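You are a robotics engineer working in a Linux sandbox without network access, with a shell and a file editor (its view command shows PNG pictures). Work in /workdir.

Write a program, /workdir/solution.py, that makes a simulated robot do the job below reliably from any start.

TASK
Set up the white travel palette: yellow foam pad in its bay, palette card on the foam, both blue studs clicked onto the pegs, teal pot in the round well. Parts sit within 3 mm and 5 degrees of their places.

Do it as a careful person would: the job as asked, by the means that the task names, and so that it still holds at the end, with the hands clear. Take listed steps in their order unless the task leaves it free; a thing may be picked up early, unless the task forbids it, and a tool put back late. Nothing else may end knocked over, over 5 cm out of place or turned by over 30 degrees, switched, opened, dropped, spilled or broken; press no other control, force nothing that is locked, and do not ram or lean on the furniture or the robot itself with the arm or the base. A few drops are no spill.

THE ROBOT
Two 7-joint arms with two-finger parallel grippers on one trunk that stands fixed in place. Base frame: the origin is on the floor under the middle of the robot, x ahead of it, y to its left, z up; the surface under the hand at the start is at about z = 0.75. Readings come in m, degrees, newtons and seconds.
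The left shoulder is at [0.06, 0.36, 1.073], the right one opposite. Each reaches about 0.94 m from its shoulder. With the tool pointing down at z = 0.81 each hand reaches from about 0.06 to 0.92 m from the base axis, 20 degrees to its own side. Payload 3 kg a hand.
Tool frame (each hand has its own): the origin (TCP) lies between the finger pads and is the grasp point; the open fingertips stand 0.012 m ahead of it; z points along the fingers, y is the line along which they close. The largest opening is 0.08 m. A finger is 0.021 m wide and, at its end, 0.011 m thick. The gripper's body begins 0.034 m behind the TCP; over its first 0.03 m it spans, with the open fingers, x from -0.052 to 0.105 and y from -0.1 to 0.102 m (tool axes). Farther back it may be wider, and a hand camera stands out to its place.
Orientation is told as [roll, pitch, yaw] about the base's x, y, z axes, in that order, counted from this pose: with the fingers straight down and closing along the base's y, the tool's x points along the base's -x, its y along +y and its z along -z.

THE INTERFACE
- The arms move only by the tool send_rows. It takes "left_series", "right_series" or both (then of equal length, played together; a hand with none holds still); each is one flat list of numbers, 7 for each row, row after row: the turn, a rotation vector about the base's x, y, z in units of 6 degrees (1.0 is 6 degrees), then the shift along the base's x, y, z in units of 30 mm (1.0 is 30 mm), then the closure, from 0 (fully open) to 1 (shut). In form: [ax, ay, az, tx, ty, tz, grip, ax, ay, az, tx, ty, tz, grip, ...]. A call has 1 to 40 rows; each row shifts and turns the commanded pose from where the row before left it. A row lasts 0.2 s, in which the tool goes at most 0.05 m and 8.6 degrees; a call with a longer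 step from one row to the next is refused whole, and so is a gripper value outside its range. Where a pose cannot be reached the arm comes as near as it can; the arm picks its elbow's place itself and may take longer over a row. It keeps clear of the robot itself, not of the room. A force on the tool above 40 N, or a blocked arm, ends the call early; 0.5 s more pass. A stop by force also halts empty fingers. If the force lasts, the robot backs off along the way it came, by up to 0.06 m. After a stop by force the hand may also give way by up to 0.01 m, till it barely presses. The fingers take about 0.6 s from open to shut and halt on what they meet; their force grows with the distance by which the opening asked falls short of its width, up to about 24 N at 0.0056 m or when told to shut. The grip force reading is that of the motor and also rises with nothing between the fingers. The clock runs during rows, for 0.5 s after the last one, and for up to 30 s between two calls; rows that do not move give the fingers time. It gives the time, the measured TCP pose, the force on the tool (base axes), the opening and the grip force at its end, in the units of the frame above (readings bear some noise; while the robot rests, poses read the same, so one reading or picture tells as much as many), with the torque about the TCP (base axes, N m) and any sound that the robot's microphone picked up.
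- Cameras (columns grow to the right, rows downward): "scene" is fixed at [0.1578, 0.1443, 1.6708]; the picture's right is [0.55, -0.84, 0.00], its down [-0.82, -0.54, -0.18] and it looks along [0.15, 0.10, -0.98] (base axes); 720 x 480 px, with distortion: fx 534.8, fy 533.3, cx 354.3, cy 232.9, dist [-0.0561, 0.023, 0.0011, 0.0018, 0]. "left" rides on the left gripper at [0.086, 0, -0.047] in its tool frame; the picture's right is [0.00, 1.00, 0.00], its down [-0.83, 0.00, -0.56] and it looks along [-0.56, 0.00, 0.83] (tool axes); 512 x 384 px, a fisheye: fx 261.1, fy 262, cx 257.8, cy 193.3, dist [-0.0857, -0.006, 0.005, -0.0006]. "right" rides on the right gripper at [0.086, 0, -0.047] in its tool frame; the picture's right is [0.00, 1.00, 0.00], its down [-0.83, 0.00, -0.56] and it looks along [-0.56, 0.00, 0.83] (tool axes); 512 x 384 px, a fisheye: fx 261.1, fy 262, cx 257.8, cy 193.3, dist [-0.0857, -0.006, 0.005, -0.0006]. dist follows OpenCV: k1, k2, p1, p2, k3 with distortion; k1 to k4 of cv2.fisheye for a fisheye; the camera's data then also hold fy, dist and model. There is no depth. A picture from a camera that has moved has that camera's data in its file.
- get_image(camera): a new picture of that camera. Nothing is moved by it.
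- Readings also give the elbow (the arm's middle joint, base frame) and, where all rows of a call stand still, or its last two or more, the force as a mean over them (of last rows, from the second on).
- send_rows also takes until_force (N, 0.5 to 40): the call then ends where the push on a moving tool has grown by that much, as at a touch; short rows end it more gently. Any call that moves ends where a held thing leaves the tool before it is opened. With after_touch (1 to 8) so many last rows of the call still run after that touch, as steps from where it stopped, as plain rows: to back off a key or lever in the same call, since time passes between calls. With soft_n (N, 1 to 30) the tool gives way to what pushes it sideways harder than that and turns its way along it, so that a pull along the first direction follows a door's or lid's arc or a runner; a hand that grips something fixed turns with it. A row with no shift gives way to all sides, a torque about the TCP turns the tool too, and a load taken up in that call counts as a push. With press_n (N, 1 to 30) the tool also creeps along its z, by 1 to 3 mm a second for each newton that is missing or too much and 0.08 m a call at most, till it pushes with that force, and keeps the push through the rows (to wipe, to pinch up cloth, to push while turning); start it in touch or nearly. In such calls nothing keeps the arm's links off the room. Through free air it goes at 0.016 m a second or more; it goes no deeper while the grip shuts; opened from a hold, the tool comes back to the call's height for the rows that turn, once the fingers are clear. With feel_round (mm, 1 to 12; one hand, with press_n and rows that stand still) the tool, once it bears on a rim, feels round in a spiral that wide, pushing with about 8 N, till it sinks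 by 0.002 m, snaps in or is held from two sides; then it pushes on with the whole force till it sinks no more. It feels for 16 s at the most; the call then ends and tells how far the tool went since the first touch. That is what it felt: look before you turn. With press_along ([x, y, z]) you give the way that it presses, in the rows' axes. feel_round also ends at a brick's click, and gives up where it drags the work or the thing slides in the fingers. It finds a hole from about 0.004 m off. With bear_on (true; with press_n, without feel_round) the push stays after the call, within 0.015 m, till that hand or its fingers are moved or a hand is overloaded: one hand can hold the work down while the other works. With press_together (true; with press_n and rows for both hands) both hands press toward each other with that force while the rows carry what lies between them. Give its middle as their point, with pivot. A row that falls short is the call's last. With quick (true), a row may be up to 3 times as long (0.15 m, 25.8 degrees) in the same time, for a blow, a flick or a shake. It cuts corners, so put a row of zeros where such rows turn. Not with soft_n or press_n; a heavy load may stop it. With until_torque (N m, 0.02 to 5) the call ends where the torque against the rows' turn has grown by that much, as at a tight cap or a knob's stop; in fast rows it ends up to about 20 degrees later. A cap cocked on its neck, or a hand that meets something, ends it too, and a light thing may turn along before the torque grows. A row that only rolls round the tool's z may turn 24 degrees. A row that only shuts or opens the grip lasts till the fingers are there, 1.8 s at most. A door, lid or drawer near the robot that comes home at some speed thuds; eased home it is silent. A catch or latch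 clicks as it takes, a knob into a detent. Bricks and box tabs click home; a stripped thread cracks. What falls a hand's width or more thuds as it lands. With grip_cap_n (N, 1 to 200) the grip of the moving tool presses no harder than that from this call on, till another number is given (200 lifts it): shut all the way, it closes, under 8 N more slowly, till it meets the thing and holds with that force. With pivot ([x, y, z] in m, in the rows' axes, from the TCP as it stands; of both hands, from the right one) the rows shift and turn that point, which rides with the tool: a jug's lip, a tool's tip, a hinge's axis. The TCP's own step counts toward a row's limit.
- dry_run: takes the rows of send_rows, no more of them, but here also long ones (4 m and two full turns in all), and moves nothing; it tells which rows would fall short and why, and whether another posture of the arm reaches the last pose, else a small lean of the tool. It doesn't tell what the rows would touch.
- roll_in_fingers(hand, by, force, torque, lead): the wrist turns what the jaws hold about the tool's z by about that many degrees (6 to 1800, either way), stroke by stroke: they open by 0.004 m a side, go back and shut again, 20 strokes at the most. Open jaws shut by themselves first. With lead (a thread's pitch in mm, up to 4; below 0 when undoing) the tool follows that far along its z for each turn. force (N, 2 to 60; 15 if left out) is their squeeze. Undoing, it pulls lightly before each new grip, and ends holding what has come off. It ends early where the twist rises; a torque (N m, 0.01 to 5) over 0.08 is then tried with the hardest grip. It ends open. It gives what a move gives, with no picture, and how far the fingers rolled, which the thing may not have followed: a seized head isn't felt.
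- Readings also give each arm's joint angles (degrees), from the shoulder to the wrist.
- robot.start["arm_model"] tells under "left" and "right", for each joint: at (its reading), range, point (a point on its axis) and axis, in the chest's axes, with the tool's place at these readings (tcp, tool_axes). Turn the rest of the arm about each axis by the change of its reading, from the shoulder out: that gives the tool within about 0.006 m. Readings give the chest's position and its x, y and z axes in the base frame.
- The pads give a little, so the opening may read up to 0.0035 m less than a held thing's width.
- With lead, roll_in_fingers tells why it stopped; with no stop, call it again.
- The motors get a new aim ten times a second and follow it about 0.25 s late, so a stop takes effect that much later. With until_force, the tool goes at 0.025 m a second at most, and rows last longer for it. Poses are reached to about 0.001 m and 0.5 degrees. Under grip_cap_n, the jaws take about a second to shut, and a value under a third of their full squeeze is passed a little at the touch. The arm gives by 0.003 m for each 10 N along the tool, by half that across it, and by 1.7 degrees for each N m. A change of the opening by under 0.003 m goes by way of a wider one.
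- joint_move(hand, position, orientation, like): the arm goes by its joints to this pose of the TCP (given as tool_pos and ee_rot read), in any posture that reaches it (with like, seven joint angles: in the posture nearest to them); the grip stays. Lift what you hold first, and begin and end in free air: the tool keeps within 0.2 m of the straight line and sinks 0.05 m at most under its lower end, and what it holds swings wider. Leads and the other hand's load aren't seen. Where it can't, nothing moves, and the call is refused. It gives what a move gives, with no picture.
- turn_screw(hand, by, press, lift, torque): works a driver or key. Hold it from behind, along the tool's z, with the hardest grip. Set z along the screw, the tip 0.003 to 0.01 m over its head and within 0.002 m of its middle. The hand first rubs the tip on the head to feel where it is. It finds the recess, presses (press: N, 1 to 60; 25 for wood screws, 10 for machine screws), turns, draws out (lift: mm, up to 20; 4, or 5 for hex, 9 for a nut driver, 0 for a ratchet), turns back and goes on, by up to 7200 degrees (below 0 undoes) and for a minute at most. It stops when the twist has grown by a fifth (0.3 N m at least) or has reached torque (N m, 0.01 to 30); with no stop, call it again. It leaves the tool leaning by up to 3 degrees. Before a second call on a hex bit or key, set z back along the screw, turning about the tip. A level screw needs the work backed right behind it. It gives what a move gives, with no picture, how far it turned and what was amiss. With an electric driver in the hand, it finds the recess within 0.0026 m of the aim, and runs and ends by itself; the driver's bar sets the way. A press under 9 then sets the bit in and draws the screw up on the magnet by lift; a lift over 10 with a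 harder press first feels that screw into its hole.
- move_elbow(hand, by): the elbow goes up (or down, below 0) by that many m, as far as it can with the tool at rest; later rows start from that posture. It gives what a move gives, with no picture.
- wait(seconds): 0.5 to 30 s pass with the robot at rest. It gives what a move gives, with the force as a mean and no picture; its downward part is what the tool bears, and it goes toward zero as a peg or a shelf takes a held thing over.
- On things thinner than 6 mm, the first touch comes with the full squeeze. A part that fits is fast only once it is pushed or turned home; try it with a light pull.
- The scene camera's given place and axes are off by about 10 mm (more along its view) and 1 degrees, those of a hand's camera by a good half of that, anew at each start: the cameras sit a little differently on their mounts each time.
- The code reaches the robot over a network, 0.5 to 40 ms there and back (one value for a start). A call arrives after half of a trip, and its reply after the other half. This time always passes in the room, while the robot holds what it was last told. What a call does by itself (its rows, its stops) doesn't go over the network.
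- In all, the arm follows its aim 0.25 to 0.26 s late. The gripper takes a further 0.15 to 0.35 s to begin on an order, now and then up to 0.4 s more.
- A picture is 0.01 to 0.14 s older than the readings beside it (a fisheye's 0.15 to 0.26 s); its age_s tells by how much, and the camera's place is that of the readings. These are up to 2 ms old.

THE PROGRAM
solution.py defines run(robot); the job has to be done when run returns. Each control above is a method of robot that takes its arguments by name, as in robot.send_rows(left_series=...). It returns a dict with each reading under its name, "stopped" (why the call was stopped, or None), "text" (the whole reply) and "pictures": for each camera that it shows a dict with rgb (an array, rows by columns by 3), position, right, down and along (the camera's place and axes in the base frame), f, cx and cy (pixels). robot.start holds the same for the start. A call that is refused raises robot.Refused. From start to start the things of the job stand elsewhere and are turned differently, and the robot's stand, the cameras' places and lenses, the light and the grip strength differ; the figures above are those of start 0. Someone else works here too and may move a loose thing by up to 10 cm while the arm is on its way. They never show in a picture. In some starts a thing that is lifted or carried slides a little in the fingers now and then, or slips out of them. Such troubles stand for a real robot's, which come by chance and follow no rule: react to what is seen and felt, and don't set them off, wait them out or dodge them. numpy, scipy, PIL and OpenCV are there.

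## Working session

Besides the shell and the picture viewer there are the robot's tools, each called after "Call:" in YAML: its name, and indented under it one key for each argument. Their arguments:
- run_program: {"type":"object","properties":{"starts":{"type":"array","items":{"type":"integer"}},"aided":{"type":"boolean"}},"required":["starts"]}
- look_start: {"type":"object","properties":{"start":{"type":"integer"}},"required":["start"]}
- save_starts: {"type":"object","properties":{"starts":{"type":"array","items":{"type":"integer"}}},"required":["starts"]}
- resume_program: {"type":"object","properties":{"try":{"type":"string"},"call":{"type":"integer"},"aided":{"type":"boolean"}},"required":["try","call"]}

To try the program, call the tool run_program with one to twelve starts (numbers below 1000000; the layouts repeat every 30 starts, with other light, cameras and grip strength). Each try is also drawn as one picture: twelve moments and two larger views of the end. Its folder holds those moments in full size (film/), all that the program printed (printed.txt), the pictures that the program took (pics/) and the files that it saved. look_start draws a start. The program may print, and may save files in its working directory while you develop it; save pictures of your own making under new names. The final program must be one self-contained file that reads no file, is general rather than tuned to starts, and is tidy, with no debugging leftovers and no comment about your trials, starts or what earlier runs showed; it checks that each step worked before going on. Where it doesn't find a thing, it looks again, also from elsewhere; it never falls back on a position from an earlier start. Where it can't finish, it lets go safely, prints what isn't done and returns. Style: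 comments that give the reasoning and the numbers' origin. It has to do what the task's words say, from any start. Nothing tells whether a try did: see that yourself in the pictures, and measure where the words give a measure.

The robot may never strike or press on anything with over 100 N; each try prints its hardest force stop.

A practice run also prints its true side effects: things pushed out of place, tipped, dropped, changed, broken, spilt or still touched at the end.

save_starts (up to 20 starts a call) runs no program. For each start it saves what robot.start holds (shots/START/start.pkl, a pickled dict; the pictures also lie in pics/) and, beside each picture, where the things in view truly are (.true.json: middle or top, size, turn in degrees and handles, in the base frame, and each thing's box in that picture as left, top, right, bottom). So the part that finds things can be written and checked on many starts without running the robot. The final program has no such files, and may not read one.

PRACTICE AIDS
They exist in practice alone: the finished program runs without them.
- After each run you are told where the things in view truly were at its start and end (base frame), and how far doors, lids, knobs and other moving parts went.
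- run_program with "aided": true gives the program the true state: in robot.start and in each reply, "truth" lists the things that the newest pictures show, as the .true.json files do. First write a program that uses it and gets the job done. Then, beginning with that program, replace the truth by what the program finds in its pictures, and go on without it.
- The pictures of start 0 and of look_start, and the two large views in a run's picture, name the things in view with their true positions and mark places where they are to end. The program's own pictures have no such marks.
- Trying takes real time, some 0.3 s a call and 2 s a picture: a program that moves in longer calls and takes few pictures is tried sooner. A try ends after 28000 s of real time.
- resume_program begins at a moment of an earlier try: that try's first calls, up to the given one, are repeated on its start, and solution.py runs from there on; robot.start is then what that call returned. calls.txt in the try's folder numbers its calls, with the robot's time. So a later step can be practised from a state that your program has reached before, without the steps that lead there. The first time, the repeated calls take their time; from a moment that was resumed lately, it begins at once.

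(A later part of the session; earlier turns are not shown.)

```bash
cd /workdir && ls runs | tail -30; grep -l "40" runs/029_*/calls.txt | head; for d in runs/02[6-9]_*; do grep -H -i "force on the tool\|above 40\|stopped by force" $d/calls.txt $d/log.txt 2>/dev/null | head -3 | cut -c1-260; done
```

```text
026_start161
026_start162
026_start164
026_start165
027_start149
027_start160
027_start162
027_start167
027_start168
027_start169
027_start170
027_start171
027_start172
027_start173
027_start174
027_start177
028_start198
028_start200
029_start180
029_start181
029_start182
029_start183
029_start187
029_start190
029_start193
029_start196
029_start205
029_start206
029_start208
029_start209
runs/029_start180/calls.txt
runs/029_start181/calls.txt
runs/029_start182/calls.txt
runs/029_start183/calls.txt
runs/029_start187/calls.txt
runs/029_start190/calls.txt
runs/029_start193/calls.txt
runs/029_start196/calls.txt
runs/029_start205/calls.txt
runs/029_start206/calls.txt
runs/026_start149/log.txt:[  77.8]     * stopped in row 2 (left hand): the force on the tool changed by as much  [415.8 247.3 791.7] [-1.8  0.3  5.7] w 24.3
runs/026_start150/log.txt:[  59.8]     * stopped in row 12 (left hand): the force on the tool changed by as muc  [414.9 154.9 761.9] [ 0.1 -0.4  0.5] w 24.1
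runs/026_start150/log.txt:[ 106.4]         * stopped in row 4 (left hand): the force on the tool changed by as much  [338.3 433.5 770.2] [-0.3 -0.3  0. ] w 60.8
runs/026_start150/log.txt:[ 121.7]       * stopped in row 21 (left hand): the force on the tool changed by as muc  [412.9  -8.3 765.2] [-0.3 -0.8 -0.4] w 54.5
runs/026_start154/log.txt:[  56.0]     * stopped in row 12 (left hand): the force on the tool passed its limit   [444.5  34.8 762.1] [ 0.3  0.1 -0.4] w 24.5
runs/026_start154/log.txt:[ 132.3]       * stopped in row 12 (left hand): the force on the tool changed by as muc  [360.  125.4 775.8] [-0.6 -0.1 -0.6] w 24.3
runs/026_start154/log.txt:[ 164.5]         * stopped in row 5 (left hand): the force on the tool changed by as much  [483.5 215.7 762.1] [ 0.3 -0.3  0. ] w 65.7
runs/026_start155/log.txt:[  96.2]     * stopped in row 12 (left hand): the force on the tool changed by as muc  [639.8 186.1 762.1] [ 0.  -0.7 -0.1] w 24.2
runs/026_start155/log.txt:[ 168.4]       * stopped in row 13 (left hand): the force on the tool changed by as muc  [566.7 171.4 775.9] [ 0.   0.2 -0.8] w 23.9
runs/026_start155/log.txt:[ 198.9]         * stopped in row 5 (left hand): the force on the tool changed by as much  [781.7 359.2 766.8] [-0.9 -0.2  0.2] w 59.9
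runs/026_start156/log.txt:[  86.8]     * stopped in row 12 (left hand): the force on the tool changed by as muc  [685.1 107.8 762.1] [-0.5  0.4  0. ] w 24.2
runs/026_start156/log.txt:[ 152.9]       * stopped in row 12 (left hand): the force on the tool changed by as muc  [609.9 133.3 775.9] [ 0.2 -0.2  0.2] w 24.8
runs/026_start156/log.txt:[ 184.4]         * stopped in row 4 (left hand): the force on the tool changed by as much  [758.8 207.2 762. ] [ 0.3 -0.3  0.9] w 66.0
runs/026_start158/log.txt:[  72.7]     * stopped in row 12 (left hand): the force on the tool changed by as muc  [699.2 228.5 762. ] [ 0.4 -0.5  0. ] w 23.7
runs/026_start158/log.txt:[ 101.4]         * stopped in row 4 (left hand): the force on the tool changed by as much  [809.3 372.5 768.1] [ 1.2  0.1 -0.4] w 67.2
runs/026_start158/log.txt:[ 115.3]       * stopped in row 15 (left hand): the force on the tool changed by as muc  [665.6   4.7 775.1] [-0.2 -0.2 -0.1] w 54.1
runs/026_start159/log.txt:[  54.9]     * stopped in row 12 (left hand): the force on the tool changed by as muc  [670.6 244.4 762.1] [-1.5  0.   0.2] w 23.8
runs/026_start159/log.txt:[  99.2]       * stopped in row 22 (left hand): the force on the tool changed by as muc  [699.7  80.5 764.4] [ 0.1  0.  -0.4] w 54.2
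runs/026_start159/log.txt:[ 219.2]       * stopped in row 12 (left hand): the force on the tool changed by as muc  [600.5 178.  776. ] [-0.4 -0.5  0.9] w 23.9
runs/026_start160/log.txt:[  94.0]     * stopped in row 12 (left hand): the force on the tool changed by as muc  [624.9  94.3 761.8] [ 0.   0.4 -0.3] w 23.3
runs/026_start161/log.txt:[  53.8]     * stopped in row 12 (left hand): the force on the tool changed by as muc  [654.7 154.7 762.4] [-0.4  0.5 -0.2] w 24.5
runs/026_start161/log.txt:[ 121.3]       * stopped in row 12 (left hand): the force on the tool changed by as muc  [584.8 120.  775.9] [ 0.2 -0.9  0.3] w 24.8
runs/026_start161/log.txt:[ 229.5]       * stopped in row 11 (left hand): the force on the tool changed by as muc snap [580.6 184.5 779.7] [-0.7 -1.2  0.9] w 23.1
runs/026_start162/log.txt:[  62.7]     * stopped in row 12 (left hand): the force on the tool changed by as muc  [714.1 169.4 762. ] [-0.4  0.6  0. ] w 23.3
runs/026_start164/log.txt:[  55.2]     * stopped in row 12 (left hand): the force on the tool changed by as muc  [713.8 185.6 762. ] [-0.1 -0.2 -0.6] w 23.4
runs/026_start164/log.txt:[ 134.2]       * stopped in row 13 (left hand): the force on the tool changed by as muc  [639.4 211.9 776.1] [0.4 0.  0.3] w 28.4
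runs/026_start164/log.txt:[ 326.0]         * stopped in row 5 (left hand): the force on the tool changed by as much  [692.9 192.6 771.3] [0.5 1.  0.9] w 59.5
runs/026_start165/log.txt:[  55.6]     * stopped in row 12 (left hand): the force on the tool changed by as muc  [713.4 200.2 761.9] [-0.3  0.5 -0.8] w 24.1
runs/026_start165/log.txt:[ 123.1]       * stopped in row 11 (left hand): the force on the tool changed by as muc  [643.  158.6 776.1] [ 0.  -0.4  0.7] w 23.6
runs/026_start165/log.txt:[ 267.9]       * stopped in row 10 (left hand): the force on the tool changed by as muc snap [645.8  96.1 780.5] [0.  1.1 0.1] w 22.7
runs/027_start149/log.txt:[  73.9]     * stopped in row 20 (left hand): the force on the tool changed by as muc  [414.8 245.5 762.2] [-0.1  0.6  0. ] w 23.9
runs/027_start149/log.txt:[ 148.6]       * stopped in row 20 (left hand): the force on the tool changed by as muc  [342. 283. 776.] [-0.3 -0.2  0.1] w 24.4
runs/027_start149/log.txt:[ 251.0]       * stopped in row 6 (left hand): the force on the tool changed by as much  [331.7 217.7 786.7] [0.7 0.1 1.5] w 23.1
runs/027_start160/log.txt:[  97.6]     * stopped in row 20 (left hand): the force on the tool changed by as muc  [670.8  65.4 762.1] [-1.  -0.6  0. ] w 23.6
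runs/027_start160/log.txt:[ 171.9]       * stopped in row 20 (left hand): the force on the tool changed by as muc  [590.7 146.  776. ] [ 0.7  0.  -0.2] w 24.6
runs/027_start160/log.txt:[ 277.7]       * stopped in row 11 (left hand): the force on the tool changed by as muc snap [592.6 210.7 779.6] [0.7 0.6 0.9] w 22.5
runs/027_start162/log.txt:[  88.1]     * stopped in row 19 (left hand): the force on the tool changed by as muc  [714.3 168.7 762. ] [ 0.5 -0.1  1.1] w 23.5
runs/027_start162/log.txt:[ 154.2]       * stopped in row 20 (left hand): the force on the tool changed by as muc  [636.7 144.6 775.9] [-0.3 -0.2 -0.5] w 24.3
runs/027_start162/log.txt:[ 257.7]       * stopped in row 11 (left hand): the force on the tool changed by as muc snap [628.7  81.7 779.4] [ 0.2 -0.1  0.6] w 22.9
runs/027_start167/log.txt:[  56.7]     * stopped in row 19 (left hand): the force on the tool changed by as muc  [461.   49.8 762.1] [-0.4  0.2  0.4] w 23.9
runs/027_start167/log.txt:[ 200.8]       * stopped in row 20 (left hand): the force on the tool changed by as muc  [369.5 101.6 775.9] [-0.6 -1.   1. ] w 24.4
runs/027_start167/log.txt:[ 302.6]       * stopped in row 10 (left hand): the force on the tool changed by as muc snap [361.  165.9 779.2] [-0.3 -0.6 -2.6] w 23.1
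runs/027_start168/log.txt:[  62.0]     * stopped in row 20 (left hand): the force on the tool changed by as muc  [731.   20.3 762.1] [-0.2  0.4  0.1] w 23.9
runs/027_start168/log.txt:[ 126.3]       * stopped in row 19 (left hand): the force on the tool changed by as muc  [656.1  35.1 776.2] [0.2 0.6 0.1] w 24.0
runs/027_start168/log.txt:[ 223.5]       * stopped in row 11 (left hand): the force on the tool changed by as muc snap [638.2 -28.9 778.9] [ 1.5  0.3 -0.1] w 23.0
runs/027_start169/log.txt:[  72.8]     * stopped in row 19 (left hand): the force on the tool changed by as muc  [519.3 170.1 762. ] [ 0.4 -0.5 -0.1] w 24.5
runs/027_start169/log.txt:[ 144.5]       * stopped in row 20 (left hand): the force on the tool changed by as muc  [446.3 172.  775.8] [ 0.5 -0.4  0. ] w 23.8
runs/027_start169/log.txt:[ 175.3]         * stopped in row 5 (left hand): the force on the tool changed by as much  [580.7 427.  762.1] [-0.7  0.  -0.1] w 66.8
runs/027_start170/log.txt:[  55.9]     * stopped in row 19 (left hand): the force on the tool changed by as muc  [670.6 215.7 762.2] [-0.3 -0.8 -1.1] w 23.6
runs/027_start170/log.txt:[ 128.9]       * stopped in row 19 (left hand): the force on the tool changed by as muc  [588.4 237.7 775.9] [ 0.2 -0.6 -0.1] w 24.2
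runs/027_start170/log.txt:[ 304.8]       * stopped in row 11 (left hand): the force on the tool changed by as muc snap [576.  304.2 779.5] [-0.3  0.6  1. ] w 22.4
runs/027_start171/log.txt:[  64.5]     * stopped in row 19 (left hand): the force on the tool changed by as muc  [746.3 110.1 762.2] [ 0.8  0.1 -0.3] w 23.9
runs/027_start171/log.txt:[ 140.6]       * stopped in row 20 (left hand): the force on the tool changed by as muc  [656.3 137.7 776. ] [-0.1  0.3 -0.3] w 23.6
runs/027_start171/log.txt:[ 228.8]         * stopped in row 6 (left hand): the force on the tool changed by as much  [771.7 425.7 762. ] [ 0.2 -0.1  1. ] w 65.6
runs/027_start172/log.txt:[  56.5]     * stopped in row 20 (left hand): the force on the tool changed by as muc  [699.7 154.9 762.2] [ 0.   0.7 -0.2] w 24.0
runs/027_start172/log.txt:[ 184.8]       * stopped in row 19 (left hand): the force on the tool changed by as muc  [626.6 142.8 776.1] [-0.2  0.1  0.2] w 23.9
runs/027_start172/log.txt:[ 240.5]         * stopped in row 4 (left hand): the force on the tool changed by as much  [734.9 387.7 765. ] [-0.3  0.3 -0.8] w 65.4
runs/027_start173/log.txt:[  56.2]     * stopped in row 18 (left hand): the force on the tool passed its limit   [550.2 274.7 762. ] [ 0.6 -0.1 -0.4] w 24.5
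runs/027_start173/log.txt:[ 129.7]       * stopped in row 20 (left hand): the force on the tool changed by as muc  [481.8 304.5 775.9] [-0.2 -0.8 -0.3] w 24.3
runs/027_start173/log.txt:[ 158.6]         * stopped in row 5 (left hand): the force on the tool changed by as much  [697.9 301.6 769.1] [ 0.3 -0.3 -0.4] w 68.0
runs/027_start174/log.txt:[  53.8]     * stopped in row 20 (left hand): the force on the tool changed by as muc  [714.3 170.5 762. ] [ 0.2  0.1 -0.6] w 24.0
runs/027_start174/log.txt:[ 129.3]       * stopped in row 20 (left hand): the force on the tool changed by as muc  [639.6 168.4 776. ] [ 0.2  0.4 -1.1] w 24.3
runs/027_start174/log.txt:[ 157.7]         * stopped in row 6 (left hand): the force on the tool changed by as much  [855.2 320.8 772.9] [ 0.1 -0.6  0.4] w 65.8
runs/027_start177/log.txt:[  54.9]     * stopped in row 20 (left hand): the force on the tool changed by as muc  [594.4 169.5 762.2] [-0.3  0.4  0.6] w 24.4
runs/027_start177/log.txt:[ 131.2]       * stopped in row 20 (left hand): the force on the tool changed by as muc  [525.5 195.6 775.9] [ 0.2  0.7 -1. ] w 23.7
runs/027_start177/log.txt:[ 243.6]       * stopped in row 5 (left hand): the force on the tool changed by as much  [530.  259.7 786.8] [-1.3  0.3  0.5] w 22.7
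runs/028_start198/log.txt:[  60.7]     * stopped in row 20 (left hand): the force on the tool changed by as muc  [730.1  20.  762.1] [-0.1  0.7  0.8] w 24.2
runs/028_start198/log.txt:[ 202.9]       * stopped in row 20 (left hand): the force on the tool changed by as muc  [657.6  37.  775.9] [-0.7  0.4  0.7] w 23.6
runs/028_start198/log.txt:[ 243.3]       * stopped in row 11 (left hand): the force on the tool changed by as muc  [658.6 362.5 773.6] [ 0.6 -0.7  0.3] w 53.5
runs/028_start200/log.txt:[  55.2]     * stopped in row 19 (left hand): the force on the tool changed by as muc  [670.3 214.5 762. ] [0.  0.7 0.3] w 24.1
runs/028_start200/log.txt:[ 132.5]       * stopped in row 20 (left hand): the force on the tool changed by as muc  [587.9 241.2 775.9] [-0.2 -0.5  0.8] w 24.3
runs/028_start200/log.txt:[ 236.8]       * stopped in row 11 (left hand): the force on the tool changed by as muc snap [575.4 303.9 779.4] [ 1.  -0.4 -0.4] w 23.1
runs/029_start180/log.txt:[  62.2]     * stopped in row 23 (left hand): the force on the tool passed its limit   [415.8 154.9 762. ] [0.  0.7 0.4] w 4.4
runs/029_start180/log.txt:[ 132.8]       * stopped in row 20 (left hand): the force on the tool changed by as muc  [413.7 -11.5 764.9] [ 0.2 -0.1  0.7] w 54.7
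runs/029_start180/log.txt:[ 199.6]       * stopped in row 17 (left hand): the force on the tool changed by as muc  [340.8 128.9 775.9] [ 0.5 -0.7  0.1] w 4.8
runs/029_start181/log.txt:[  57.5]     * stopped in row 23 (left hand): the force on the tool changed by as muc  [760.2 169.  762.1] [ 0.4  0.5 -0.5] w 3.6
runs/029_start181/log.txt:[  85.2]           * stopped in row 1 (left hand): the force on the tool changed by as much  [813.1 414.5 769.9] [-0.3  1.   0.3] w 66.8
runs/029_start181/log.txt:[ 133.5]       * stopped in row 16 (left hand): the force on the tool changed by as muc  [685.1 183.3 775.9] [ 0.5  0.4 -0.3] w 4.0
runs/029_start182/log.txt:[  58.1]     * stopped in row 24 (left hand): the force on the tool changed by as muc  [670.5  95.  762. ] [0.  0.2 0. ] w 3.5
runs/029_start182/log.txt:[ 128.8]       * stopped in row 16 (left hand): the force on the tool changed by as muc  [605.5 134.  775.8] [-0.2  0.9 -0.2] w 3.8
runs/029_start182/log.txt:[ 167.7]         * stopped in row 6 (left hand): the force on the tool changed by as much  [739.4 285.5 762. ] [ 0.2 -0.3  0.7] w 66.6
runs/029_start183/log.txt:[  57.6]     * stopped in row 23 (left hand): the force on the tool changed by as muc  [730.1 110.1 762.1] [ 0.1  0.1 -0.3] w 3.7
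runs/029_start183/log.txt:[  99.8]       * stopped in row 22 (left hand): the force on the tool changed by as muc  [651.7 -53.3 763.7] [-0.2 -0.2  1.1] w 54.3
runs/029_start183/log.txt:[ 173.1]       * stopped in row 17 (left hand): the force on the tool changed by as muc  [647.4 130.6 776.1] [ 0.  -0.1  0.6] w 4.0
runs/029_start187/log.txt:[  62.2]     * stopped in row 23 (left hand): the force on the tool changed by as muc  [790.1 171.4 762.1] [ 1.3 -1.   0.6] w 3.7
runs/029_start187/log.txt:[ 126.7]       * stopped in row 16 (left hand): the force on the tool changed by as muc  [698.9 117.4 775.9] [-0.2  0.2 -0.3] w 4.0
runs/029_start187/log.txt:[ 170.5]         * stopped in row 8 (left hand): the force on the tool changed by as much  [798.7 392.3 776.2] [ 0.3 -1.  -0.1] w 66.2
runs/029_start190/log.txt:[  57.8]     * stopped in row 24 (left hand): the force on the tool changed by as muc  [671.1 199.9 762. ] [ 0.8 -0.3  0. ] w 3.6
runs/029_start190/log.txt:[ 129.2]       * stopped in row 16 (left hand): the force on the tool changed by as muc  [596.5 213.1 775.9] [-0.1 -0.3  0.4] w 3.9
runs/029_start190/log.txt:[ 232.2]       * stopped in row 11 (left hand): the force on the tool changed by as muc snap [595.8 277.3 779.6] [ 0.4 -0.4  0.9] w 22.7
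runs/029_start193/log.txt:[  66.1]     * stopped in row 23 (left hand): the force on the tool changed by as muc  [729.6 140.  762.2] [-0.2  0.   0.9] w 3.5
runs/029_start193/log.txt:[ 113.1]       * stopped in row 13 (left hand): the force on the tool changed by as muc  [653.6 -45.  768.1] [ 0.1  0.1 -0.1] w 0.2
runs/029_start193/log.txt:[ 223.8]       * stopped in row 17 (left hand): the force on the tool changed by as muc  [655.2 165.9 775.9] [ 0.3 -0.4  0.6] w 5.1
runs/029_start196/log.txt:[  66.8]     * stopped in row 25 (left hand): the force on the tool changed by as muc  [714.4 140.  761.8] [ 0.3 -0.1  0.1] w 3.4
runs/029_start196/log.txt:[ 142.8]       * stopped in row 16 (left hand): the force on the tool changed by as muc  [641.4 169.  775.9] [ 0.6 -0.7 -0.6] w 3.8
runs/029_start196/log.txt:[ 184.1]         * stopped in row 5 (left hand): the force on the tool changed by as much  [834.5 376.9 764.7] [-0.6  0.8  0.6] w 66.4
runs/029_start205/log.txt:[  77.2]     * stopped in row 22 (left hand): the force on the tool changed by as muc  [655.1 214.6 762. ] [-1.2 -0.3  0.3] w 4.0
runs/029_start205/log.txt:[ 151.1]       * stopped in row 18 (left hand): the force on the tool changed by as muc  [577.1 252.8 776. ] [0.3 0.6 0.3] w 3.4
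runs/029_start205/log.txt:[ 254.0]       * stopped in row 10 (left hand): the force on the tool changed by as muc snap [574.1 316.6 779.8] [ 0.  -0.3  0.3] w 23.0
runs/029_start206/log.txt:[  65.5]     * stopped in row 23 (left hand): the force on the tool changed by as muc  [715.8 198.8 762.1] [-0.4 -0.3  0.1] w 3.9
runs/029_start206/log.txt:[ 214.4]         * stopped in row 4 (left hand): the force on the tool changed by as much  [630.  429.1 769.4] [ 0.9 -0.8 -0.3] w 61.0
runs/029_start206/log.txt:[ 227.4]       * stopped in row 20 (left hand): the force on the tool changed by as muc  [730.4 161.9 764.7] [-0.1 -0.4  0.1] w 54.0
runs/029_start208/log.txt:[  61.2]     * stopped in row 23 (left hand): the force on the tool changed by as muc  [579.1 306.9 762. ] [-0.3 -0.2  0. ] w 4.9
runs/029_start208/log.txt:[ 215.0]       * stopped in row 16 (left hand): the force on the tool changed by as muc  [499.2 230.3 775.9] [ 0.4  0.  -0.3] w 4.2
runs/029_start208/log.txt:[ 249.1]         * stopped in row 5 (left hand): the force on the tool changed by as much  [496.6 543.2 762. ] [ 0.5  0.7 -0.2] w 65.4
runs/029_start209/log.txt:[ 105.3]     * stopped in row 25 (left hand): the force on the tool changed by as muc  [429.1 215.8 762.1] [0.1 1.1 0.3] w 3.5
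runs/029_start209/log.txt:[ 180.4]       * stopped in row 15 (left hand): the force on the tool changed by as muc  [350.  206.4 776. ] [1.4 0.1 1.5] w 4.6
runs/029_start209/log.txt:[ 362.4]       * stopped in row 10 (left hand): the force on the tool changed by as muc snap [331.4 144.4 779.5] [-1.   0.2  0.1] w 22.7
```

```bash
cd /workdir && awk 'length > 120 {print FILENAME":"FNR": "length}' src/*.py | tr '\n' ' '; echo; awk 'length > 120' src/*.py | wc -l; python3 -m pyflakes solution.py 2>&1 | head -5; which black ruff flake8 pylint 2>/dev/null; cat dev/smoke.py | head -60
```

```text
src/10_base.py:151: 124 src/10_base.py:180: 123 src/10_base.py:202: 125 src/20_sight.py:213: 132 src/20_sight.py:417: 125 src/20_sight.py:418: 125 src/30_bench.py:75: 124 src/30_bench.py:201: 131 src/30_bench.py:227: 128 src/30_bench.py:386: 134 src/40_grip.py:10: 124 src/40_grip.py:55: 127 src/40_grip.py:84: 124 src/40_grip.py:95: 127 src/40_grip.py:107: 130 src/40_grip.py:117: 146 src/40_grip.py:121: 127 src/40_grip.py:125: 123 src/50_job.py:88: 131 src/50_job.py:112: 128 src/50_job.py:159: 133 src/50_job.py:183: 125 src/50_job.py:202: 125 src/50_job.py:218: 130 src/50_job.py:316: 126 
25
python3.13: No module named pyflakes
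# kinematic stand-in: replays the recorded picture nearest in pose. Only to catch Python errors.
import sys,pickle,os,numpy as np
from scipy.spatial.transform import Rotation as Rot
run_=sys.argv[1] if len(sys.argv)>1 else '019_start93'
os.makedirs('/tmp/smoke',exist_ok=True); os.chdir('/tmp/smoke')
D=pickle.load(open(f'/workdir/runs/{run_}/data.pkl','rb'))['views']
DOWN=np.diag([-1.,1,-1])
class Fake:
    class Refused(Exception): pass
    def __init__(s):
        s.p,s.R,s.w,s.t,s.i,s.n=D[0]['p'].copy(),D[0]['R'].copy(),.08,0,0,0
        s.start=dict(s.reply(),pictures={'left':D[0]['pic']},right_tool_pos=np.array([.48,.06,1.04]))
    def reply(s,stopped=None,heard=''):
        return {'left_tool_pos':s.p.tolist(),'left_ee_rot':Rot.from_matrix(s.R@DOWN).as_euler('xyz',degrees=True).tolist(),'left_grip_width':s.w,'left_force':[0,0,0],'left_joint angles':[0]*7,'stopped':stopped,'text':'','time_s':s.t,'heard':heard}
    def send_rows(s,left_series=None,right_series=None,**o):
        s.n+=1
        if s.n>int(os.environ.get('N',400)): raise SystemExit('enough')
        if left_series is None: return s.reply()
        rows=np.reshape(left_series,(-1,7)); assert len(rows)<=40
        for r in rows:
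            if np.linalg.norm(r[3:6])*.03>.05 or np.linalg.norm(r[:3])*6>8.6 or not 0<=r[6]<=1: raise s.Refused(str(r))
            s.t+=.2; s.p=s.p+r[3:6]*.03; s.R=Rot.from_rotvec(r[:3]*6,degrees=True).as_matrix()@s.R; s.w=(1-r[6])*.08
            if r[6]==1:
                h=next((v['width'] for v in D[s.i:] if v['held']),.053); s.w=h
            if s.p[2]<.7621: s.p[2]=.7621; return s.reply('touch')
        return s.reply()
    def get_image(s,camera):
        k=min(range(len(D)),key=lambda k:np.linalg.norm(D[k]['p']-s.p)+.1*np.linalg.norm(D[k]['R']-s.R)+2e-4*abs(k-s.i-1)); s.i=k
        return dict(s.reply(),pictures={'left':D[k]['pic']},truth=D[k]['truth'])
G={}; exec(compile(open('/workdir/solution.py').read(),'solution.py','exec'),G)
# use the recorded pose with each picture
_V=G['View'].__init__
def vi(self,eye,rgb):
    _V(self,eye,rgb); k=F.i; self.tool=G['Thing'](None,D[k]['p'],D[k]['R']); self.load=eye.arm.held and eye.arm.held.carried_by(self.tool)
G['View'].__init__=vi
F=Fake(); G['run'](F)
```

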